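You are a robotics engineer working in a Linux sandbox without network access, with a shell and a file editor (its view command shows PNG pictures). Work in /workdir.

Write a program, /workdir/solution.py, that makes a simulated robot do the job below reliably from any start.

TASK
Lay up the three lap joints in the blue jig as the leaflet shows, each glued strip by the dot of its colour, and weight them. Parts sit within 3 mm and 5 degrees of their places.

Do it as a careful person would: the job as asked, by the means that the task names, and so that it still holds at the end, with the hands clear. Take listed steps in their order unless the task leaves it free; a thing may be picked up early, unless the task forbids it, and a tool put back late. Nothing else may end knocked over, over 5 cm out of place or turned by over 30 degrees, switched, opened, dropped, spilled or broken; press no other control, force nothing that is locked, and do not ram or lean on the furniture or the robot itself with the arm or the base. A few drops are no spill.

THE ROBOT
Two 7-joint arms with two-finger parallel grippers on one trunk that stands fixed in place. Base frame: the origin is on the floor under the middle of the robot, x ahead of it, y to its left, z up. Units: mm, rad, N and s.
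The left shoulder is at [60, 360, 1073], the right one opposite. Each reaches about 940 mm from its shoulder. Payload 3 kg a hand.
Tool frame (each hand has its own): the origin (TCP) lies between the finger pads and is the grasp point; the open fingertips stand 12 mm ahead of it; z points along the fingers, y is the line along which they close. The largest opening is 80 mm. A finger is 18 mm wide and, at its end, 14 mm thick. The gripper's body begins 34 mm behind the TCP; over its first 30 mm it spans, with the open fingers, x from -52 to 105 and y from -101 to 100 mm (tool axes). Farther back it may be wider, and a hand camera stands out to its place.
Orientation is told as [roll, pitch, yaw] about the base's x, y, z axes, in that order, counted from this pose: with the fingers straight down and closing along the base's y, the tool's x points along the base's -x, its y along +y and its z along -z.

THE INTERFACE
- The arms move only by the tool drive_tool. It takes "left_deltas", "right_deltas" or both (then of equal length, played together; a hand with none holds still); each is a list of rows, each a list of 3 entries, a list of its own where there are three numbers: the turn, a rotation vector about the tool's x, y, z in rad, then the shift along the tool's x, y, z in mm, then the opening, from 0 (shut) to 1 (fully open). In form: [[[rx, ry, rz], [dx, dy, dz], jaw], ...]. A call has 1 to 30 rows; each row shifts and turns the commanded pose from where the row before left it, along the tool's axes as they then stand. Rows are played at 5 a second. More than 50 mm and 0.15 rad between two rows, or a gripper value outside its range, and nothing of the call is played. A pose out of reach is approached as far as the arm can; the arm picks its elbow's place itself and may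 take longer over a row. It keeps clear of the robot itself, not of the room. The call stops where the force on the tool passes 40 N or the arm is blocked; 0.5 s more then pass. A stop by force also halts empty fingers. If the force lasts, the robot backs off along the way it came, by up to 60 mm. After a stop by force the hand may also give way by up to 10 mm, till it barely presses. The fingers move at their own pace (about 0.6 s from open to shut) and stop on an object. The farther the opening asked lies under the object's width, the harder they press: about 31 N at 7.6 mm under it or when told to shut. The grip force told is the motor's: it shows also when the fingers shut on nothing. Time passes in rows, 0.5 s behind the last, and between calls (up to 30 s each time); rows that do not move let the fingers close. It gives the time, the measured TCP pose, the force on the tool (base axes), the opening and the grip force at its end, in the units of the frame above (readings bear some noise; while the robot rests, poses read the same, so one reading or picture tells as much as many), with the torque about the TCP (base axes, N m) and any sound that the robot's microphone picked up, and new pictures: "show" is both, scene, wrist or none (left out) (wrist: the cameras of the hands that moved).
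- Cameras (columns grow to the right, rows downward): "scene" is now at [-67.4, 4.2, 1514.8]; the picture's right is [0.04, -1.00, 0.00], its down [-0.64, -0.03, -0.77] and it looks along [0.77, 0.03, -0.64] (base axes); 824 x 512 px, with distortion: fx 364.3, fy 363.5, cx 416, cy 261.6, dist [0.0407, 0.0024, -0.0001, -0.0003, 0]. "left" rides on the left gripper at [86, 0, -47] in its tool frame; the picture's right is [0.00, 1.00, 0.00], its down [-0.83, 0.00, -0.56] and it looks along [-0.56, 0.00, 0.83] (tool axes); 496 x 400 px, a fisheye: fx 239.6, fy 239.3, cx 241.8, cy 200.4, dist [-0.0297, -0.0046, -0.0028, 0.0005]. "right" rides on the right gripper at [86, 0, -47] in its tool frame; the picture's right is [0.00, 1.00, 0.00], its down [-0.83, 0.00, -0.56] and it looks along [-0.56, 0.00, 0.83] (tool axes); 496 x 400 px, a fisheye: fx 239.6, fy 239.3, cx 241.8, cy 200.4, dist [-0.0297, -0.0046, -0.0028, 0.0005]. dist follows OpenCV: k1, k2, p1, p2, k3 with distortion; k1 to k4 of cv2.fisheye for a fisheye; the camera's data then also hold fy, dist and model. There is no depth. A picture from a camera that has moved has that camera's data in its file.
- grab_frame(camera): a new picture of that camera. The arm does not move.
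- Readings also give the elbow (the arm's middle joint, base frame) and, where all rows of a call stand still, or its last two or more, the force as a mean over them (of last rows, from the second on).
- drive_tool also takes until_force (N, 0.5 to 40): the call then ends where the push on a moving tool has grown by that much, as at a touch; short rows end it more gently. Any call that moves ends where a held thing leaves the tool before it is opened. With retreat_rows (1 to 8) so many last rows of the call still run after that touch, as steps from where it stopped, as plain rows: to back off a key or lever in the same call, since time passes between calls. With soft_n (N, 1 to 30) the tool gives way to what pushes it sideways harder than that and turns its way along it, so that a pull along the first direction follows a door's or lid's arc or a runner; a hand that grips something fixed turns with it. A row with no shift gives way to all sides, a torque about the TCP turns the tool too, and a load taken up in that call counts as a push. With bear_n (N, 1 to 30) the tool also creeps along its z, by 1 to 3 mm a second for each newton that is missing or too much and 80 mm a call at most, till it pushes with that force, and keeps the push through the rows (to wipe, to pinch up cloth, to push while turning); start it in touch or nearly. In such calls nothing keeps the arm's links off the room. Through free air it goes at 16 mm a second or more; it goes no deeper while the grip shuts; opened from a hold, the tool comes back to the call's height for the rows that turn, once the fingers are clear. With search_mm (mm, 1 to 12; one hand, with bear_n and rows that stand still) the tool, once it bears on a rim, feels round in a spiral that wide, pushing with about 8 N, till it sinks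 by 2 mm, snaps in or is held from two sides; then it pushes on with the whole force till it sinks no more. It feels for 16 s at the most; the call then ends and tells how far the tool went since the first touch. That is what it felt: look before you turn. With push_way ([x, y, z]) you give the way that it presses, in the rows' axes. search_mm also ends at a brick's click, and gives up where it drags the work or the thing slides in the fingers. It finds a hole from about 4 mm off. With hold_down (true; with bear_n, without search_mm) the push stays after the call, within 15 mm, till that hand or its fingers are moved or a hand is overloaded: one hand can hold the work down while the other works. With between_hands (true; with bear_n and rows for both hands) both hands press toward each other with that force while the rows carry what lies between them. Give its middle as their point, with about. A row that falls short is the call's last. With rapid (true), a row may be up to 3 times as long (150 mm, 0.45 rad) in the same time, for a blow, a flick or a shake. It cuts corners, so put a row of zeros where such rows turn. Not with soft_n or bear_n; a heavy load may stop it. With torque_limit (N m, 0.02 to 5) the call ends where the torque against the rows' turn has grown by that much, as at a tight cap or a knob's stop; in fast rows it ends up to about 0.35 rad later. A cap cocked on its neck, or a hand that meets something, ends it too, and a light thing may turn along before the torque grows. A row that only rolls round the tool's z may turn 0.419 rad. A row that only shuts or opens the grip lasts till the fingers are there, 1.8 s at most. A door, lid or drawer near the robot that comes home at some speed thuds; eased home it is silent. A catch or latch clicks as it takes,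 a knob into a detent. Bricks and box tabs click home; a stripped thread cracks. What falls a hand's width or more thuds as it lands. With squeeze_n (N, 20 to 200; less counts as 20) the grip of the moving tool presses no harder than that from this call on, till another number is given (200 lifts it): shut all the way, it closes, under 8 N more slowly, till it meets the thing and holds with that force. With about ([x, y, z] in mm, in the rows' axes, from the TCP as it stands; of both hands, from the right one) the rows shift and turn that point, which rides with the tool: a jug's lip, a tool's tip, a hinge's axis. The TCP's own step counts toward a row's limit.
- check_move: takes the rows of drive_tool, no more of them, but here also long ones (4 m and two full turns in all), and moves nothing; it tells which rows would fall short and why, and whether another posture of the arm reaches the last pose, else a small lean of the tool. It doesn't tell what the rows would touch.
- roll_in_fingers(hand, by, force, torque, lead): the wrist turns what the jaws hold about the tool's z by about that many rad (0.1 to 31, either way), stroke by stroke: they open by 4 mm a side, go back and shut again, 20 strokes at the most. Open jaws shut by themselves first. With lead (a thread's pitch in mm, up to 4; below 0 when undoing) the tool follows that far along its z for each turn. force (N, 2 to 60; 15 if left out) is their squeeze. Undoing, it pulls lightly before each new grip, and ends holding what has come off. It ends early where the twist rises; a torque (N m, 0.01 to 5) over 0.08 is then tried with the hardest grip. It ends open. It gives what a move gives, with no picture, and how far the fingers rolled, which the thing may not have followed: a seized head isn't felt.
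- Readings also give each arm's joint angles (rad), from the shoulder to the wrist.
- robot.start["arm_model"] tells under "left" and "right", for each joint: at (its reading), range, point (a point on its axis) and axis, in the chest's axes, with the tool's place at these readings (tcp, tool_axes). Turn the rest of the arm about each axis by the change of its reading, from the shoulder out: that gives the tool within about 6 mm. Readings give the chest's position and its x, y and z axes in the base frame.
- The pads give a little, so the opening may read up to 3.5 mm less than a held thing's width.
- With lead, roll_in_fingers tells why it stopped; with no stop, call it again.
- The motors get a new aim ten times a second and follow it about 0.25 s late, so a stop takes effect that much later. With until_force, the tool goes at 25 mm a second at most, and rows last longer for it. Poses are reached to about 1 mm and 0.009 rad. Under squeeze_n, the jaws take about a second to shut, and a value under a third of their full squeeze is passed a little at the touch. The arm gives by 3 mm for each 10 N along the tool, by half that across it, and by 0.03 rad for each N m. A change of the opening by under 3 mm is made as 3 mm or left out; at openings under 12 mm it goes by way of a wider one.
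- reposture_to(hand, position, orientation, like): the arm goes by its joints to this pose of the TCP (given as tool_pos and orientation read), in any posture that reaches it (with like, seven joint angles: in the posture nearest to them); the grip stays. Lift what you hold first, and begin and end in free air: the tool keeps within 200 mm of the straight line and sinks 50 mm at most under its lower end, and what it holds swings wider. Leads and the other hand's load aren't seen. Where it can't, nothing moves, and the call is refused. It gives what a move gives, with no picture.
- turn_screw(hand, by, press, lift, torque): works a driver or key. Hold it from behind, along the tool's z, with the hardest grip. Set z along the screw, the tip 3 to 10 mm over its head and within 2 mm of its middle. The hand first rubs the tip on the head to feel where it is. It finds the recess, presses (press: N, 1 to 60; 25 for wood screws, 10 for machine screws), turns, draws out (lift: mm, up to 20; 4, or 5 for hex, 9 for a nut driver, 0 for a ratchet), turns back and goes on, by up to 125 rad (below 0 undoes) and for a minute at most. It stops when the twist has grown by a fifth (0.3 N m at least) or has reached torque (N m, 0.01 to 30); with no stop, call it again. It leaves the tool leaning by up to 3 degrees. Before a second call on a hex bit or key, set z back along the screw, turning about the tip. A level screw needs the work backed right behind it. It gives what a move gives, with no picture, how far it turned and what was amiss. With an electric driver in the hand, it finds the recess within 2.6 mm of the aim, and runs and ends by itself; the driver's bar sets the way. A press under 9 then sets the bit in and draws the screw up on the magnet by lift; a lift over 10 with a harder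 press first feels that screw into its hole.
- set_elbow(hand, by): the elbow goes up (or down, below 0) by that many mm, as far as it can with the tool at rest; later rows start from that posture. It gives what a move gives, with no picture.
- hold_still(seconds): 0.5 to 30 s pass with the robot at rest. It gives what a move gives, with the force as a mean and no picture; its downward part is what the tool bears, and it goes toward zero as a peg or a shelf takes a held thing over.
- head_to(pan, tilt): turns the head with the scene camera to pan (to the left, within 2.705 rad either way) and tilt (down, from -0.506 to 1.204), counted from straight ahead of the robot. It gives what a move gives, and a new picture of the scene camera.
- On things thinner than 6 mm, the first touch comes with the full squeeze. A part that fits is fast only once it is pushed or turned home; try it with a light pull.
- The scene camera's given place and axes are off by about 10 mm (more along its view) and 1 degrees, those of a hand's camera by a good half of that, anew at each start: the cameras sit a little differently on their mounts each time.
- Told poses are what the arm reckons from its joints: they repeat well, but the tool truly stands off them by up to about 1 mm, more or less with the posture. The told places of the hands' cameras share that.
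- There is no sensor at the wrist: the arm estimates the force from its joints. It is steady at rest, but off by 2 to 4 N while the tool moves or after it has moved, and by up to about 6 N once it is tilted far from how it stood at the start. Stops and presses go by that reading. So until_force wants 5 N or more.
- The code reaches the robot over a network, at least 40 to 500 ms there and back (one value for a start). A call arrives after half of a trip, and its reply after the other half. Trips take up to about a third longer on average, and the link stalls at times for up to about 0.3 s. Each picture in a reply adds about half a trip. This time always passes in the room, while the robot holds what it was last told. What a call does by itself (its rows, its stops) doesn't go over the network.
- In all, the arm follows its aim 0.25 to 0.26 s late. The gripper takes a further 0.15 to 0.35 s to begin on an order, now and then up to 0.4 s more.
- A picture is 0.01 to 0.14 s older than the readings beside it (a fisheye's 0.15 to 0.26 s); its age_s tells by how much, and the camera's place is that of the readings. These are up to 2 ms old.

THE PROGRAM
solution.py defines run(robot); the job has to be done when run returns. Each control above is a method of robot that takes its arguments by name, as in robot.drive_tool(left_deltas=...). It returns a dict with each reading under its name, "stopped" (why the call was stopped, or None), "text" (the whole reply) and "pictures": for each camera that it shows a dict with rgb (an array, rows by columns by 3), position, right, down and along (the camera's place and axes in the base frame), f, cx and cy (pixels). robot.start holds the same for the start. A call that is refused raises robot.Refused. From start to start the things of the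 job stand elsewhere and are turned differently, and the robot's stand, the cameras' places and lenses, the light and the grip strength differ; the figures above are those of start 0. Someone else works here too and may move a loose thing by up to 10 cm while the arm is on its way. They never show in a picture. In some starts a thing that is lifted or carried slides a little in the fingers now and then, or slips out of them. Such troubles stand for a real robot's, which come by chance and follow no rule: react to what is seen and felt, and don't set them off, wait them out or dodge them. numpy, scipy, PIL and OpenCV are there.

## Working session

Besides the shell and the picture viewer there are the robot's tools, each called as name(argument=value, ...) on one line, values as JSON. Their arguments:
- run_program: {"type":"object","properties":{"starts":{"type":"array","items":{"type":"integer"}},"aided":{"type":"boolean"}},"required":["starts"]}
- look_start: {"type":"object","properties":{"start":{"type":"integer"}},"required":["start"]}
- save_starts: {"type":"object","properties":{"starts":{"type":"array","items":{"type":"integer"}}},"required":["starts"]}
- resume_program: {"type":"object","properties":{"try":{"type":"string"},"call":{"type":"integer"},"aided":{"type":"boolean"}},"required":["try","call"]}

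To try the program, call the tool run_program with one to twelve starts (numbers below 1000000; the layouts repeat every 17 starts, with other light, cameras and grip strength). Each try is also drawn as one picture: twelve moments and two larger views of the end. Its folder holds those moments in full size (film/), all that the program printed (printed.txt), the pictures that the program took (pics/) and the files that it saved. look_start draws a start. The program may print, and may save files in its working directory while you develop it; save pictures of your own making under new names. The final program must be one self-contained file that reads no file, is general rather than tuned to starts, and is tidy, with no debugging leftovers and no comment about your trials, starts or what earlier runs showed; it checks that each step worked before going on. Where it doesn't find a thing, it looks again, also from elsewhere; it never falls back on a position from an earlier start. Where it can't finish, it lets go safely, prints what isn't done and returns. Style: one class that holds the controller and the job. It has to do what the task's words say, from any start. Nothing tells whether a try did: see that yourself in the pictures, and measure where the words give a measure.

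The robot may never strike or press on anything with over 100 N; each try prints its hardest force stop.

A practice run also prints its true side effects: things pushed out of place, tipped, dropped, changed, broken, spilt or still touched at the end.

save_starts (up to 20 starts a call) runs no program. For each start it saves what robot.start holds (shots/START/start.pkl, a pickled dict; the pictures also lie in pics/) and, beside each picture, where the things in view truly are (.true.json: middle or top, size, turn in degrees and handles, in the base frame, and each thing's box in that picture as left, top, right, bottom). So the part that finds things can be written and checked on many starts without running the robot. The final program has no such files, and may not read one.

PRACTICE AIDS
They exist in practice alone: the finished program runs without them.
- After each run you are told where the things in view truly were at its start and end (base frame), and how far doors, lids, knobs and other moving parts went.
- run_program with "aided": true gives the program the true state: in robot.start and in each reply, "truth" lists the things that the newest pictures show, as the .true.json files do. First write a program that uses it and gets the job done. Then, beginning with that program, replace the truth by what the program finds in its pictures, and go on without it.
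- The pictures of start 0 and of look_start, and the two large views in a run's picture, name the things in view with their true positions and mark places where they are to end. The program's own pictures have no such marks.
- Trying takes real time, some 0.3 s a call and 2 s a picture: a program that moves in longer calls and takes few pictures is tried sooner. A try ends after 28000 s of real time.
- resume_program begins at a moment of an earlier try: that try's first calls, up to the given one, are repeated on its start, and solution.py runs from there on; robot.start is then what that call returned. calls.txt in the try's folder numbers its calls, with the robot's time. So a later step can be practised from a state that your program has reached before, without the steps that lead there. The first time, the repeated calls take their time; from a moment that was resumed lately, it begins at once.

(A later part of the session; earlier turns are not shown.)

run_program(starts=[300,301,302,303,304,305,306,307], aided=true)

```text
start 300: the program ran to its end; ended at 1276 s after 552 calls; force stops 0; side effects: none; picture: runs/037_start300/film.png
truly, at the start (base frame, mm): bonding jig middle [710.0, 50.0, 864.0], turned -90.0 degrees; glued aluminium strip middle [745.0, 301.0, 847.0], turned -98.0 degrees; spacer disc middle [693.0, -168.0, 847.0], turned -85.0 degrees; plain aluminium strip middle [762.0, 420.0, 847.0], turned -98.0 degrees; plunger weight middle [759.0, -163.0, 873.0], turned -85.0 degrees; glued copper strip middle [647.0, 436.0, 847.0], turned -98.0 degrees; spacer disc middle [697.0, -223.0, 847.0], turned -85.0 degrees; plain copper strip middle [687.0, 309.0, 847.0], turned -98.0 degrees; plunger weight middle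 [763.0, -218.0, 873.0], turned -85.0 degrees; glued laminate strip middle [704.0, 428.0, 847.0], turned -98.0 degrees; spacer disc middle [702.0, -278.0, 847.0], turned -85.0 degrees; plain laminate strip middle [630.0, 317.0, 847.0], turned -98.0 degrees; plunger weight middle [768.0, -272.0, 873.0], turned -85.0 degrees; guide bar middle [638.0, -228.0, 851.0], turned -85.0 degrees; parts board middle [693.0, -223.0, 853.0], turned -85.0 degrees; parts board middle [690.0, 370.0, 838.0], turned -98.0 degrees
truly, at the end (base frame, mm): bonding jig middle [710.0, 50.0, 864.0], turned -90.0 degrees; glued aluminium strip middle [660.0, 94.0, 855.0], turned -90.0 degrees; plain aluminium strip middle [661.0, 6.0, 858.0], turned -90.0 degrees; plunger weight middle [660.0, 50.0, 892.0], turned -120.0 degrees; glued copper strip middle [710.0, 94.0, 855.0], turned -90.0 degrees; plain copper strip middle [710.0, 6.0, 858.0], turned -91.0 degrees; plunger weight middle [760.0, 51.0, 892.0], turned -92.0 degrees; glued laminate strip middle [760.0, 94.0, 855.0], turned -90.0 degrees; spacer disc middle [760.0, -32.0, 855.0], turned -169.0 degrees; plain laminate strip middle [760.0, 6.0, 858.0], turned -89.0 degrees; plunger weight middle [710.0, 50.0, 892.0], turned -105.0 degrees; guide bar middle [710.0, 50.0, 885.0], turned 180.0 degrees; small dumbbell middle [675.0, -549.0, 875.0], turned -90.0 degrees; small dumbbell middle [675.0, -603.0, 875.0], turned -90.0 degrees; small dumbbell middle [675.0, -657.0, 875.0], turned -90.0 degrees; parts board middle [690.0, 370.0, 838.0], turned -98.0 degrees
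truly, parts that move: second island drawer slides from 0 (shut) to 360 (open) mm: 0 at the start, 0 to 0 on the way, 0 at the end
The three lap joints are laid up and weighted.

start 301: the program ran to its end; ended at 1074 s after 485 calls; force stops 0; side effects: none; picture: runs/037_start301/film.png
truly, at the start (base frame, mm): bonding jig middle [760.0, 0.0, 864.0], turned -90.0 degrees; glued aluminium strip middle [841.0, 219.0, 847.0], turned -88.0 degrees; spacer disc middle [750.0, -253.0, 847.0], turned -92.0 degrees; plain aluminium strip middle [837.0, 338.0, 847.0], turned -88.0 degrees; plunger weight middle [816.0, -255.0, 873.0], turned -92.0 degrees; glued copper strip middle [721.0, 335.0, 847.0], turned -88.0 degrees; spacer disc middle [748.0, -308.0, 847.0], turned -92.0 degrees; plain copper strip middle [783.0, 217.0, 847.0], turned -88.0 degrees; plunger weight middle [814.0, -310.0, 873.0], turned -92.0 degrees; glued laminate strip middle [779.0, 337.0, 847.0], turned -88.0 degrees; spacer disc middle [747.0, -363.0, 847.0], turned -92.0 degrees; plain laminate strip middle [725.0, 215.0, 847.0], turned -88.0 degrees; plunger weight middle [813.0, -365.0, 873.0], turned -92.0 degrees; guide bar middle [688.0, -306.0, 851.0], turned -92.0 degrees; parts board middle [775.0, 277.0, 838.0], turned -88.0 degrees; parts board middle [744.0, -308.0, 853.0], turned -92.0 degrees
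truly, at the end (base frame, mm): bonding jig middle [760.0, 0.0, 864.0], turned -90.0 degrees; glued aluminium strip middle [710.0, 44.0, 855.0], turned -90.0 degrees; plain aluminium strip middle [710.0, -43.0, 858.0], turned -89.0 degrees; plunger weight middle [710.0, -1.0, 892.0], turned -109.0 degrees; glued copper strip middle [760.0, 43.0, 855.0], turned -90.0 degrees; plain copper strip middle [760.0, -43.0, 858.0], turned -90.0 degrees; plunger weight middle [760.0, 0.0, 892.0], turned -92.0 degrees; glued laminate strip middle [810.0, 44.0, 855.0], turned -91.0 degrees; plain laminate strip middle [810.0, -43.0, 858.0], turned -90.0 degrees; plunger weight middle [810.0, 0.0, 892.0], turned -110.0 degrees; guide bar middle [760.0, 0.0, 885.0], turned -180.0 degrees; small dumbbell middle [725.0, -599.0, 875.0], turned -90.0 degrees; small dumbbell middle [725.0, -653.0, 875.0], turned -90.0 degrees
truly, parts that move: second island drawer slides from 0 (shut) to 360 (open) mm: 0 at the start, 0 to 0 on the way, 0 at the end
The three lap joints are laid up and weighted.

start 302: the program ran to its end; ended at 1516 s after 582 calls; force stops 0; side effects: none; picture: runs/037_start302/film.png
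truly, at the start (base frame, mm): bonding jig middle [760.0, 0.0, 864.0], turned -90.0 degrees; glued aluminium strip middle [829.0, 232.0, 847.0], turned -88.0 degrees; spacer disc middle [800.0, -236.0, 847.0], turned -95.0 degrees; plain aluminium strip middle [825.0, 352.0, 847.0], turned -88.0 degrees; plunger weight middle [866.0, -242.0, 873.0], turned -95.0 degrees; glued copper strip middle [709.0, 349.0, 847.0], turned -88.0 degrees; spacer disc middle [795.0, -290.0, 847.0], turned -95.0 degrees; plain copper strip middle [771.0, 230.0, 847.0], turned -88.0 degrees; plunger weight middle [860.0, -296.0, 873.0], turned -95.0 degrees; glued laminate strip middle [767.0, 350.0, 847.0], turned -88.0 degrees; spacer disc middle [790.0, -345.0, 847.0], turned -95.0 degrees; plain laminate strip middle [713.0, 229.0, 847.0], turned -88.0 degrees; plunger weight middle [855.0, -351.0, 873.0], turned -95.0 degrees; guide bar middle [735.0, -285.0, 851.0], turned -95.0 degrees; parts board middle [763.0, 290.0, 838.0], turned -88.0 degrees; parts board middle [791.0, -290.0, 853.0], turned -95.0 degrees
truly, at the end (base frame, mm): bonding jig middle [760.0, 0.0, 864.0], turned -90.0 degrees; glued aluminium strip middle [710.0, 44.0, 855.0], turned -90.0 degrees; plain aluminium strip middle [710.0, -43.0, 858.0], turned -90.0 degrees; plunger weight middle [709.0, 0.0, 892.0], turned -71.0 degrees; glued copper strip middle [760.0, 44.0, 855.0], turned -90.0 degrees; plain copper strip middle [760.0, -43.0, 858.0], turned -90.0 degrees; plunger weight middle [759.0, 0.0, 892.0], turned -96.0 degrees; glued laminate strip middle [810.0, 44.0, 855.0], turned -90.0 degrees; spacer disc middle [810.0, -82.0, 855.0], turned -52.0 degrees; plain laminate strip middle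 [810.0, -43.0, 858.0], turned -90.0 degrees; plunger weight middle [809.0, 0.0, 892.0], turned 15.0 degrees; guide bar middle [759.0, 0.0, 885.0], turned -180.0 degrees; small dumbbell middle [725.0, -599.0, 875.0], turned -90.0 degrees; small dumbbell middle [725.0, -653.0, 875.0], turned -90.0 degrees
truly, parts that move: second island drawer slides from 0 (shut) to 360 (open) mm: 0 at the start, 0 to 0 on the way, 0 at the end
The three lap joints are laid up and weighted.

start 303: the program ran to its end; ended at 1605 s after 565 calls; force stops 1, the hardest at 40 N; side effects: none; picture: runs/037_start303/film.png
truly, at the start (base frame, mm): bonding jig middle [710.0, -50.0, 864.0], turned -90.0 degrees; glued aluminium strip middle [741.0, 151.0, 847.0], turned -92.0 degrees; spacer disc middle [721.0, -267.0, 847.0], turned -87.0 degrees; plain aluminium strip middle [746.0, 271.0, 847.0], turned -92.0 degrees; plunger weight middle [787.0, -263.0, 873.0], turned -87.0 degrees; glued copper strip middle [630.0, 276.0, 847.0], turned -92.0 degrees; spacer disc middle [724.0, -322.0, 847.0], turned -87.0 degrees; plain copper strip middle [683.0, 154.0, 847.0], turned -92.0 degrees; plunger weight middle [790.0, -318.0, 873.0], turned -87.0 degrees; glued laminate strip middle [688.0, 273.0, 847.0], turned -92.0 degrees; spacer disc middle [728.0, -377.0, 847.0], turned -87.0 degrees; plain laminate strip middle [625.0, 156.0, 847.0], turned -92.0 degrees; plunger weight middle [793.0, -373.0, 873.0], turned -87.0 degrees; guide bar middle [664.0, -325.0, 851.0], turned -87.0 degrees; parts board middle [680.0, 214.0, 838.0], turned -92.0 degrees; parts board middle [720.0, -322.0, 853.0], turned -87.0 degrees
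truly, at the end (base frame, mm): bonding jig middle [710.0, -50.0, 864.0], turned -90.0 degrees; glued aluminium strip middle [660.0, -6.0, 855.0], turned -90.0 degrees; plain aluminium strip middle [660.0, -93.0, 858.0], turned -90.0 degrees; plunger weight middle [759.0, -51.0, 892.0], turned -71.0 degrees; glued copper strip middle [710.0, -7.0, 855.0], turned -90.0 degrees; plain copper strip middle [710.0, -94.0, 858.0], turned -90.0 degrees; plunger weight middle [709.0, -50.0, 892.0], turned -95.0 degrees; glued laminate strip middle [759.0, -6.0, 855.0], turned -90.0 degrees; plain laminate strip middle [760.0, -93.0, 858.0], turned -89.0 degrees; plunger weight middle [778.0, -169.0, 849.0], turned 73.0 degrees; guide bar middle [709.0, -50.0, 885.0], turned -180.0 degrees; small dumbbell middle [675.0, -649.0, 875.0], turned -90.0 degrees; small dumbbell middle [675.0, -703.0, 875.0], turned -90.0 degrees; ageing tube middle [754.0, -649.0, 888.0], turned -90.0 degrees; small dumbbell middle [675.0, -757.0, 875.0], turned -90.0 degrees
truly, parts that move: second island drawer slides from 0 (shut) to 360 (open) mm: 0 at the start, 0 to 0 on the way, 0 at the end
The three lap joints are laid up and weighted.

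start 304: the program ran to its end; ended at 2539 s after 897 calls; force stops 0; side effects: none; picture: runs/037_start304/film.png
truly, at the start (base frame, mm): bonding jig middle [710.0, -100.0, 864.0], turned -90.0 degrees; glued aluminium strip middle [746.0, 105.0, 847.0], turned -94.0 degrees; spacer disc middle [708.0, -344.0, 847.0], turned -72.0 degrees; plain aluminium strip middle [753.0, 225.0, 847.0], turned -94.0 degrees; plunger weight middle [771.0, -324.0, 873.0], turned -72.0 degrees; glued copper strip middle [638.0, 232.0, 847.0], turned -94.0 degrees; spacer disc middle [724.0, -397.0, 847.0], turned -72.0 degrees; plain copper strip middle [688.0, 109.0, 847.0], turned -94.0 degrees; plunger weight middle [787.0, -377.0, 873.0], turned -72.0 degrees; glued laminate strip middle [695.0, 228.0, 847.0], turned -94.0 degrees; spacer disc middle [741.0, -449.0, 847.0], turned -72.0 degrees; plain laminate strip middle [630.0, 112.0, 847.0], turned -94.0 degrees; plunger weight middle [804.0, -429.0, 873.0], turned -72.0 degrees; guide bar middle [667.0, -415.0, 851.0], turned -72.0 degrees; parts board middle [686.0, 169.0, 838.0], turned -94.0 degrees; parts board middle [720.0, -398.0, 853.0], turned -72.0 degrees
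truly, at the end (base frame, mm): bonding jig middle [710.0, -100.0, 864.0], turned -90.0 degrees; glued aluminium strip middle [746.0, 104.0, 841.0], turned -94.0 degrees; plain aluminium strip middle [628.0, 132.0, 839.0], turned 86.0 degrees; plunger weight middle [659.0, -100.0, 887.0], turned -80.0 degrees; glued copper strip middle [710.0, -56.0, 855.0], turned -90.0 degrees; spacer disc middle [660.0, -181.0, 855.0], turned -11.0 degrees; plain copper strip middle [710.0, -143.0, 858.0], turned -90.0 degrees; plunger weight middle [759.0, -99.0, 889.0], turned -49.0 degrees; glued laminate strip middle [728.0, 101.0, 839.0], turned -93.0 degrees; plain laminate strip middle [761.0, -144.0, 857.0], turned -90.0 degrees; plunger weight middle [709.0, -99.0, 892.0], turned 166.0 degrees; guide bar middle [709.0, -100.0, 885.0], turned 0.0 degrees; small dumbbell middle [675.0, -699.0, 875.0], turned -90.0 degrees; parts board middle [721.0, -398.0, 853.0], turned -72.0 degrees
truly, parts that move: second island drawer slides from 0 (shut) to 360 (open) mm: 0 at the start, 0 to 0 on the way, 0 at the end
The three lap joints are laid up and weighted.

start 305: the program ran to its end; ended at 1638 s after 629 calls; force stops 0; side effects: none; picture: runs/037_start305/film.png
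truly, at the start (base frame, mm): bonding jig middle [760.0, 0.0, 864.0], turned -90.0 degrees; glued aluminium strip middle [796.0, 226.0, 847.0], turned -87.0 degrees; spacer disc middle [765.0, -215.0, 847.0], turned -87.0 degrees; plain aluminium strip middle [788.0, 346.0, 847.0], turned -87.0 degrees; plunger weight middle [831.0, -211.0, 873.0], turned -87.0 degrees; glued copper strip middle [673.0, 339.0, 847.0], turned -87.0 degrees; spacer disc middle [768.0, -270.0, 847.0], turned -87.0 degrees; plain copper strip middle [738.0, 223.0, 847.0], turned -87.0 degrees; plunger weight middle [834.0, -266.0, 873.0], turned -87.0 degrees; glued laminate strip middle [731.0, 342.0, 847.0], turned -87.0 degrees; spacer disc middle [772.0, -324.0, 847.0], turned -87.0 degrees; plain laminate strip middle [680.0, 219.0, 847.0], turned -87.0 degrees; plunger weight middle [837.0, -320.0, 873.0], turned -87.0 degrees; guide bar middle [708.0, -273.0, 851.0], turned -87.0 degrees; parts board middle [728.0, 282.0, 838.0], turned -87.0 degrees; parts board middle [764.0, -270.0, 853.0], turned -87.0 degrees
truly, at the end (base frame, mm): bonding jig middle [760.0, 0.0, 864.0], turned -90.0 degrees; glued aluminium strip middle [710.0, 43.0, 855.0], turned -90.0 degrees; plain aluminium strip middle [710.0, -44.0, 858.0], turned -90.0 degrees; plunger weight middle [760.0, -1.0, 892.0], turned -71.0 degrees; glued copper strip middle [760.0, 44.0, 855.0], turned -90.0 degrees; plain copper strip middle [761.0, -43.0, 858.0], turned -90.0 degrees; plunger weight middle [1121.0, -203.0, 845.0], turned -15.0 degrees; glued laminate strip middle [810.0, 43.0, 855.0], turned -90.0 degrees; plain laminate strip middle [806.0, -44.0, 862.0], turned -83.0 degrees; plunger weight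 middle [709.0, -1.0, 892.0], turned -91.0 degrees; guide bar middle [760.0, -1.0, 885.0], turned -180.0 degrees; small dumbbell middle [725.0, -599.0, 875.0], turned -90.0 degrees; small dumbbell middle [725.0, -653.0, 875.0], turned -90.0 degrees; small dumbbell middle [725.0, -707.0, 875.0], turned -90.0 degrees
truly, parts that move: second island drawer slides from 0 (shut) to 360 (open) mm: 0 at the start, 0 to 0 on the way, 0 at the end
The three lap joints are laid up and weighted.

start 306: the program ran to its end; ended at 1563 s after 602 calls; force stops 1, the hardest at 40 N; side effects: none; picture: runs/037_start306/film.png
truly, at the start (base frame, mm): bonding jig middle [710.0, 50.0, 864.0], turned -90.0 degrees; glued aluminium strip middle [789.0, 281.0, 847.0], turned -88.0 degrees; spacer disc middle [723.0, -200.0, 847.0], turned -98.0 degrees; plain aluminium strip middle [786.0, 401.0, 847.0], turned -88.0 degrees; plunger weight middle [789.0, -209.0, 873.0], turned -98.0 degrees; glued copper strip middle [670.0, 397.0, 847.0], turned -88.0 degrees; spacer disc middle [716.0, -254.0, 847.0], turned -98.0 degrees; plain copper strip middle [731.0, 279.0, 847.0], turned -88.0 degrees; plunger weight middle [781.0, -263.0, 873.0], turned -98.0 degrees; glued laminate strip middle [728.0, 399.0, 847.0], turned -88.0 degrees; spacer disc middle [708.0, -309.0, 847.0], turned -98.0 degrees; plain laminate strip middle [673.0, 277.0, 847.0], turned -88.0 degrees; plunger weight middle [773.0, -318.0, 873.0], turned -98.0 degrees; guide bar middle [656.0, -246.0, 851.0], turned -98.0 degrees; parts board middle [712.0, -254.0, 853.0], turned -98.0 degrees; parts board middle [723.0, 339.0, 838.0], turned -88.0 degrees
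truly, at the end (base frame, mm): bonding jig middle [710.0, 50.0, 864.0], turned -90.0 degrees; glued aluminium strip middle [719.0, 189.0, 843.0], turned -64.0 degrees; plain aluminium strip middle [659.0, 6.0, 857.0], turned -90.0 degrees; plunger weight middle [759.0, 49.0, 892.0], turned -110.0 degrees; glued copper strip middle [710.0, 94.0, 855.0], turned -91.0 degrees; plain copper strip middle [711.0, 6.0, 858.0], turned -90.0 degrees; plunger weight middle [659.0, 51.0, 889.0], turned -102.0 degrees; glued laminate strip middle [760.0, 94.0, 855.0], turned -89.0 degrees; plain laminate strip middle [761.0, 6.0, 858.0], turned -90.0 degrees; plunger weight middle [709.0, 49.0, 892.0], turned -103.0 degrees; guide bar middle [709.0, 50.0, 885.0], turned 180.0 degrees; small dumbbell middle [675.0, -549.0, 875.0], turned -90.0 degrees; small dumbbell middle [675.0, -603.0, 875.0], turned -90.0 degrees; small dumbbell middle [675.0, -657.0, 875.0], turned -90.0 degrees; ageing tube middle [754.0, -549.0, 888.0], turned -90.0 degrees; ageing tube middle [754.0, -603.0, 888.0], turned -90.0 degrees
truly, parts that move: second island drawer slides from 0 (shut) to 360 (open) mm: 0 at the start, 0 to 0 on the way, 0 at the end
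The three lap joints are laid up and weighted.

start 307: the program ran to its end; ended at 1175 s after 453 calls; force stops 0; side effects: none; picture: runs/037_start307/film.png
truly, at the start (base frame, mm): bonding jig middle [710.0, 0.0, 864.0], turned -90.0 degrees; glued aluminium strip middle [771.0, 260.0, 847.0], turned -82.0 degrees; spacer disc middle [737.0, -214.0, 847.0], turned -91.0 degrees; plain aluminium strip middle [754.0, 379.0, 847.0], turned -82.0 degrees; plunger weight middle [803.0, -215.0, 873.0], turned -91.0 degrees; glued copper strip middle [640.0, 363.0, 847.0], turned -82.0 degrees; spacer disc middle [736.0, -269.0, 847.0], turned -91.0 degrees; plain copper strip middle [714.0, 252.0, 847.0], turned -82.0 degrees; plunger weight middle [802.0, -270.0, 873.0], turned -91.0 degrees; glued laminate strip middle [697.0, 371.0, 847.0], turned -82.0 degrees; spacer disc middle [735.0, -324.0, 847.0], turned -91.0 degrees; plain laminate strip middle [656.0, 244.0, 847.0], turned -82.0 degrees; plunger weight middle [801.0, -325.0, 873.0], turned -91.0 degrees; guide bar middle [676.0, -268.0, 851.0], turned -91.0 degrees; parts board middle [732.0, -269.0, 853.0], turned -91.0 degrees; parts board middle [699.0, 311.0, 838.0], turned -82.0 degrees
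truly, at the end (base frame, mm): bonding jig middle [710.0, 0.0, 864.0], turned -90.0 degrees; glued aluminium strip middle [660.0, 44.0, 855.0], turned -90.0 degrees; plain aluminium strip middle [660.0, -43.0, 858.0], turned -90.0 degrees; plunger weight middle [660.0, 0.0, 892.0], turned 93.0 degrees; glued copper strip middle [710.0, 44.0, 855.0], turned -90.0 degrees; plain copper strip middle [709.0, -44.0, 858.0], turned -90.0 degrees; plunger weight middle [759.0, 0.0, 892.0], turned -79.0 degrees; glued laminate strip middle [760.0, 44.0, 855.0], turned -90.0 degrees; plain laminate strip middle [761.0, -43.0, 858.0], turned -90.0 degrees; plunger weight middle [709.0, -1.0, 892.0], turned -98.0 degrees; guide bar middle [709.0, 0.0, 885.0], turned 180.0 degrees; small dumbbell middle [675.0, -599.0, 875.0], turned -90.0 degrees; small dumbbell middle [675.0, -653.0, 875.0], turned -90.0 degrees; small dumbbell middle [675.0, -707.0, 875.0], turned -90.0 degrees; ageing tube middle [754.0, -599.0, 888.0], turned -90.0 degrees; parts board middle [699.0, 311.0, 838.0], turned -82.0 degrees
truly, parts that move: second island drawer slides from 0 (shut) to 360 (open) mm: 0 at the start, 0 to 0 on the way, 0 at the end
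The three lap joints are laid up and weighted.
```

```bash
cd /workdir; python dev/drops.py 037 | cut -c1-1500
```

```text
## 037_start300
## 037_start301
## 037_start302
## 037_start303
   weight silver: SCAN v163 <weight jig(119,68) z849 t99 UNSEEN> SCAN v166 <weight jig(119,68) z849 t99 UNSEEN> SCAN v169 <weight jig(119,68) z849 t99 UNSEEN> SCAN v172 <weight jig(119,68) z849 t99 UNSEEN> false1 TAKEFAIL SCAN v176 <weight jig(119,68) z849 t99 UNSEEN> false1 SCAN v179 <weight jig(119,68) z849 t99 UNSEEN> false1 take(c2 o0 z-14.0 r0 p-0) TAKEFAIL SCAN v183 <weight jig(119,68) z849 t99 UNSEEN> false1 SCAN v186 <weight jig(119,68) z849 t99 UNSEEN> false1 SCAN v189 <weight jig(119,68) z849 t99 UNSEEN> GAVEUP scans
## 037_start304
   glued green: drop SCAN v17 <glued green jig(-196,12) z845 t26 seen 0.97> DRAG [ -1. 156.   0.] left [722.18 95.51 STOP( None) SCAN v20 <glued silver jig(-253,27) z844 t22 seen 0.99> <plain silver jig(-353,47) z847 t0 seen 1.00> <glued orange jig(-344,-70) z847 t0 seen 1.00> <plain orange jig(-221,-18) z847 t0 seen 0.99> <glued green jig(-211,-0) z839 t0 UNSEEN> <plain green jig(-224,-75) z847 t0 seen 1.00> SCAN v23 <glued green jig(-211,-0) z839 t0 UNSEEN> SCAN v26 <glued green jig(-211,-0) z839 t0 UNSEEN> SCAN v29 <glued green jig(-211,-0) z839 t0 UNSEEN> SCAN v32 <glued green jig(-211,-0) z839 t0 UNSEEN> SCAN v35 <glued green jig(-211,-0) z839 t0 UNSEEN> SCAN v38 <glued green jig(-211,-0) z839 t0 UNSEEN> SCAN v41 <glued green jig(-211,-0) z839 t0 UNSEEN> GAVEUP scans
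   glued silver: SCAN v94 <glued green jig(-211,-0) z839 t0 UNSEEN> DRAG [ -5. -84.   0.] left [738.01 154.7 STOP( None) SCAN v97 <glued silver jig(-178,21) z841 t8 seen 1.00> <plain silver jig(-346,50) z847 t0 seen 1.00> <plain orange jig(-215,-16) z847 t0 seen 0.99> <glued green jig(-190,2) z839 t0 UNSEEN> <plain green jig(-219,-74) z847 t0 seen 1.00> set aside slid v100 SCAN v103 <plain orange jig(-215,-21) z847 t0 seen 1.00> <glued green jig(-190,3) z839 t0 UNSEEN> take(c2 o14 z4.4 r0 p-0) drop SCAN v108 <glued silver jig(-105,-35) z850 t155 seen 0.95> <glued green jig(-190,3) z839 t0 UNSEEN> SCAN v111 <glued green jig(-190,3) z839 t0 UNSEEN> SCAN v114 <glued green jig(-190,3) z839 t0 UNSEEN> SCAN v117 SCAN v120 <glued green jig(-190,3) z839 t0 UNSEEN> SCAN v123 <glued green jig(-190,3) z839 t0 UNSEEN> GAVEUP scans
   plain silver: set aside take(c12 o28 z7.8 r5 p20) set aside SCAN v170 <glued green jig(-189,5) z839 t0 seen 0.94> false1 DRAG [40. 26.  0.] left [777.15 225.48 8 STOP( None) SCAN v173 <glued silver jig(-221,-61) z849 t179 seen 0.97> <plain silver jig(-222,-59) z847 t0 seen 0.97> <glued green jig(-199,20) z839 t0 seen 0.95> false1 take(c31 o14 z10.2 r0 p-0) sunk False 7.3 11.4 sunk False 8.2 10.2 sunk False 9.4 10.2 sunk False 10.1 10.3 sunk False 10.3 10.3 sunk False 10.2 10.3 set aside SCAN v198 <glued silver jig(-209,-87) z842 t165 UNSEEN> <plain silver jig(-209,-75) z843 t20 UNSEEN> false1 take(c14 o-16 z8.0 r0 p-10) TAKEFAIL SCAN v202 <plain silver jig(-209,-75) z843 t20 UNSEEN> <glued green jig(-198,20) z839 t0 UNSEEN> DRAG [-11.  34.   0.] left [611.84 110.4 STOP( None) SCAN v205 <glued silver jig(-239,-97) z840 t166 seen 0.88> <plain silver jig(-231,-79) z839 t0 UNSEEN> <glued green jig(-199,20) z839 t0 UNSEEN> DRAG [3. 5. 0.] left [610.59 139.87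 856. STOP( None) SCAN v208 <glued silver jig(-243,-95) z840 t165 seen 0.91> <plain silver jig(-231,-79) z839 t0 UNSEEN> <glued green jig(-199,20) z839 t0 UNSEEN> take(c41 o-22 z9.5 r3 p-0) set aside SCAN v214 <glued silver jig(-202,38) z841 t174 UNSEEN> <glued green jig(-199,20) z839 t0 UNSEEN> take(c42 o30 z10.2 r0 p-0) TAKEFAIL take(c12 o13 z7.3 r0 p-5) TAKEFAIL SCAN v221 <glued silver jig(-202,38) z841 t174 UNSEEN> <glued green jig(-199,20) z839 t0 UNSEEN> take(c46 o-2 z10.2 r0 p-0) TAKEFAIL SCAN v226 <glued green jig(-1
## 037_start305
   weight green: drop SCAN v148 <weight jig(207,359) z845 t90 UNSEEN> <plain green jig(45,46) z862 t20 UNSEEN> SCAN v151 <weight jig(207,359) z845 t90 UNSEEN> SCAN v154 <weight jig(207,359) z845 t90 UNSEEN> SCAN v157 <weight jig(207,359) z845 t90 UNSEEN> SCAN v160 <weight jig(207,359) z845 t90 UNSEEN> SCAN v163 <weight jig(207,359) z845 t90 UNSEEN> SCAN v166 <weight jig(207,359) z845 t90 UNSEEN> SCAN v169 <weight jig(207,359) z845 t90 UNSEEN> SCAN v172 <weight jig(207,359) z845 t90 UNSEEN> GAVEUP scans
## 037_start306
   glued silver: drop SCAN v36 <glued silver jig(-138,5) z843 t175 seen 1.00> false2 SCAN v39 false1 SCAN v42 false1 SCAN v45 false1 SCAN v48 false1 SCAN v51 false1 SCAN v54 false1 SCAN v57 false1 SCAN v60 false1 GAVEUP scans
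## 037_start307
{'strip': '24/28', 'disc': '12/12', 'bar': '7/7', 'weight': '13/15'}
```

```bash
cd /workdir; for r in 303 306; do grep -n "NOT THERE" runs/037_start$r/log.txt | grep -v "changed by as much\|DROPPED\|THERE None" | cut -c1-330; done; echo; grep -n "== LAY weight on the orange" -A75 runs/037_start303/log.txt | grep -v "fit \|misfit" | sed 's/ sp .*\] / /' | cut -c1-200 | head -50; python - <<'E'
import cv2,numpy as np,glob
ims=[]
for r,ks in (('303',(161,162,163,164,165,166)),('304',(15,16,17,18,19,20))):
    for k in ks:
        ims.append(cv2.resize(cv2.imread(f'/workdir/runs/037_start{r}/v{k:03d}.jpg'),(496,400),interpolation=cv2.INTER_AREA))
cv2.imwrite('/workdir/dev/a.png',np.vstack([np.hstack(ims[i:i+3]) for i in range(0,12,3)]))
E
```

```text
298:   t467.5 r [761.30 -187.90 841.90 | 0.1 -0.1 -83.3] miss [0. 0. 0. 0. 0. 0.] F [-1.2, 0.4, 0.6] w 30.0 sp 85 q [ 0.49  0.84 -0.32  1.45  0.3   0.9   1.54] NOT THERE stopped in row 1 (right hand): the force on the tool passed its limit at 40 N (the readings are from after the 
320:   t518.1 r [760.40 -167.70 883.30 | -0.1 -0.4 -27.5] miss [0. 0. 0. 0. 0. 0.] F [-0.4, -1.2, 0.0] w 0.0 sp 82 q [ 0.4   0.77 -0.17  1.43  0.14  0.95  0.68] NOT THERE stopped in row 9 (right hand): the held thing left the tool; the commanded pose is now the measured one 
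319:   t709.5 r [719.90 -147.90 871.90 | -0.3 -0.0 -6.5] miss [0. 0. 0. 0. 0. 0.] F [-0.9, 0.9, 1.1] w 0.0 sp 114 q [ 0.49  0.69 -0.21  1.61  0.17  0.87  0.33] NOT THERE stopped in row 6 (right hand): the held thing left the tool; the commanded pose is now the measured one 
358:   t795.7 r [726.10 -163.60 850.70 | 0.0 -0.0 -47.9] miss [0. 0. 0. 0. 0. 0.] F [-0.9, 1.3, 4.0] w 22.6 sp 113 q [ 0.6   0.75 -0.38  1.6   0.34  0.85  0.93] NOT THERE stopped in row 1 (right hand): the force on the tool passed its limit at 40 N (the readings are from after the 

727:== LAY weight on the orange joint
728-   !!no plan direct 1.9s
729-   !!no plan aside 2.0s
730-  TAKE right cost 0.2 grip [0.00 0.00 -14.00 | 0.0 -0.0 0.0] spins 54 132 part [790.20 -318.16 905.69 | 0.0 0.0 -4.0]
731-   t1205.7 r [790.50 -320.10 946.50 | 0.6 -0.1 49.9] miss [ 0.3 -1.9 -0.3 10.  -2.  -1.1] F [0.3, 1.2, -0.9] w 37.8  
733-   t1208.8 r [789.80 -318.20 913.50 | -0.1 0.1 49.9] miss [-0.4 -2.  -0.3  6.7  2.  -1.1] F [-1.4, 0.9, 1.1] w 37.8  
735-   t1211.0 r [790.70 -318.30 901.80 | -0.1 0.1 49.9] miss [-0.5 -2.1 -1.   6.7  2.  -1.1] F [-1.1, 1.1, 1.4] w 37.8  
736-   t1212.9 r [790.50 -318.00 892.60 | -0.1 0.1 49.9] miss [-0.7 -1.8 -0.2  6.7  2.  -1.1] F [-0.8, 1.4, 2.2] w 37.8  
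737-   t1214.2 r [790.50 -317.90 892.60 | -0.1 0.1 49.9] miss [-0.7 -1.7 -0.2  6.7  2.  -1.1] F [-0.9, 1.7, 2.0] w 28.9  
738-  taken
739-   t1217.0 r [790.60 -317.90 949.40 | -0.1 0.1 49.9] miss [-0.6 -1.7 -0.1  6.7  2.  -1.1] F [-0.3, 0.5, -2.5] w 28.9  
740-   t1220.9 r [710.00 -51.80 964.50 | 0.3 0.1 42.5] miss [ 0.  -1.9  1.5  5.   2.   7. ] F [-2.2, 1.4, -1.4] w 28.9  
741-      truth plunger weight [710.0, -52.0, 945.0] -95.0 1 [912.0, 978.0]
746-   t1223.4 r [708.90 -50.80 949.60 | 0.3 1.6 42.0] miss [-1.1 -1.9  1.6  5.   1.8 -2. ] F [-0.5, 0.4, -1.5] w 28.9  
747-      truth plunger weight [709.0, -51.0, 930.0] -95.0 2 [896.0, 963.0]
753-   t1225.6 r [709.20 -49.80 945.40 | 0.4 1.6 42.0] miss [-0.8 -1.9  1.4  7.   1.8 -2. ] F [-0.5, 0.1, -1.8] w 28.9  
754-      truth plunger weight [709.0, -50.0, 926.0] -95.0 2 [892.0, 959.0]
760-   t1232.4 r [709.10 -49.60 911.60 | 0.4 1.4 42.0] miss [-0.9 -1.7  4.   7.  -1.2 -2. ] F [-1.6, 0.7, 6.1] w 28.9  
761-      truth plunger weight [709.0, -50.0, 892.0] -95.0 1 [858.0, 925.0]
765-      sunk True 0.4 0.4
766-   t1235.8 r [709.10 -49.50 911.60 | 0.3 1.5 42.0] miss [-0.9 -1.6  4.   5.  -0.2 -2. ] F [-1.1, 0.2, 0.9] w 37.8  
767-   t1237.7 r [708.40 -50.20 948.30 | 0.3 1.5 42.0] miss [-1.6 -2.3  0.7  5.  -0.2 -2. ] F [0.5, -0.5, -1.0] w 37.8  
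770-      lies 0.8
771-== LAY weight on the silver joint
772-   !!no plan direct 2.0s
773-   !!no plan aside 2.0s
774-   t1243.9 r [708.40 -50.20 948.30 | 0.4 1.5 42.0] miss [-1.6 -2.3  0.7  7.  -0.2 -2. ] F [0.5, -0.1, -1.2] w 37.8  
775-   t1248.4 r [429.20 -484.00 1130.00 | 0.4 0.1 -0.1] miss [-0.8 -4.   0.   7.   2.  -1. ] F [1.5, -0.1, -0.4] w 79.9  
776-   t1251.5 l [691.60 234.10 1000.70 | 0.3 5.8 22.9] miss [0.  1.9 0.4 5.  1.  0. ] F [0.4, -0.4, -0.2] w 79.9  
777-   t1254.7 l [641.20 183.90 979.90 | 0.0 -17.2 40.2] miss [ 0.   1.9 -0.4  0.   0.   1. ] F [1.6, -0.1, 0.6] w 79.9  
778-   t1259.2 l [702.30 247.50 960.30 | 0.0 -0.0 -34.3] miss [ 0.5  1.9 -0.   0.   0.   2. ] F [1.6, -0.7, -0.6] w 79.9  
779-  detect [710.01 239.94] v163 17.6s lacking ['weight on the green joint', 'weight on the orange joint', 'weight on the silver joint']
780-      TRUE plunger weight [778.0, -169.0, 849.0] yaw 73.0 tilt 99 [829.0, 869.0] in jig [119.  68.  -5.]
781-   t1281.0 l [430.00 480.70 1129.30 | -0.2 -0.3 0.0] miss [ 0.   0.7 -0.7 -3.  -5.   0. ] F [1.4, -0.6, -0.8] w 79.9  
782-   t1283.8 r [690.20 -350.70 999.10 | 0.5 5.9 22.9] miss [-1.4 -2.9 -1.2  9.   3.   0. ] F [0.0, -0.2, -1.3] w 79.9  
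783-   t1287.0 r [640.60 -401.10 980.10 | 0.1 -17.2 40.3] miss [-0.6 -3.1 -0.2  2.   0.   3. ] F [-0.1, 0.2, 0.0] w 79.9  
784-   t1290.5 r [707.10 -352.40 959.60 | 0.5 -0.0 80.2] miss [-1.2 -2.5 -0.7  9.   0.   0. ] F [-1.2, -0.2, 0.6] w 79.9  
785-  detect [ 710.01 -340.06] v166 17.3s lacking ['weight on the green joint', 'weight on the orange joint', 'weight on the silver joint']
786-      TRUE plunger weight [778.0, -169.0, 849.0] yaw 73.0 tilt 99 [829.0, 869.0] in jig [119.  68.  -5.]
787-   t1311.5 r [691.20 -60.80 1000.00 | 0.1 5.8 22.8] miss [-0.4 -3.  -0.3  2.   1.  -2. ] F [0.3, 0.3, -1.2] w 79.9  
788-   t1314.7 r [640.00 -111.00 980.30 | -0.1 -17.0 40.1] miss [-1.2 -3.  -0.  -1.   3.   0. ] F [-0.5, 1.4, -0.1] w 79.9  
789-   t1318.3 r [707.30 -62.50 959.70 | 0.7 -0.1 80.3] miss [-1.  -2.6 -0.6 12.  -2.   1. ] F [-1.3, 0.8, -0.3] w 79.9  
790-  detect [710.01 -50.06] v169 22.3s lacking ['weight on the green joint', 'weight on the orange joint', 'weight on the silver joint']
791-      TRUE plunger weight [778.0, -169.0, 849.0] yaw 73.0 tilt 99 [829.0, 869.0] in jig [119.  68.  -5.]
792-   t1345.3 r [430.40 -483.10 1129.20 | 0.3 0.4 -0.1] miss [ 0.4 -3.1 -0.8  5.   7.  -2. ] F [-1.3, 0.3, 0.1] w 79.9  
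793-   t1347.9 l [661.10 406.90 1000.30 | 0.0 5.6 -17.3] miss [ 0.2  1.  -0.   0.  -2.  -2. ] F [1.5, -2.4, -0.5] w 79.9  
794-   t1351.0 l [590.00 401.90 979.70 | -0.1 -17.3 0.1] miss [-0.   2.  -0.6 -2.  -2.   1. ] F [1.0, -0.8, -0.8] w 79.9  
795-   t1355.6 l [677.70 410.70 960.50 | 0.0 -0.1 -74.6] miss [ 0.4  1.1  0.2  0.  -2.  -2. ] F [1.4, -1.9, -0.4] w 79.9  
796-  detect [680.01 399.94] v172 15.2s lacking []
797-      weight None False [882.70 572.70 901.52 | 10.3 -25.2 -0.8] sup 0.87 False
```

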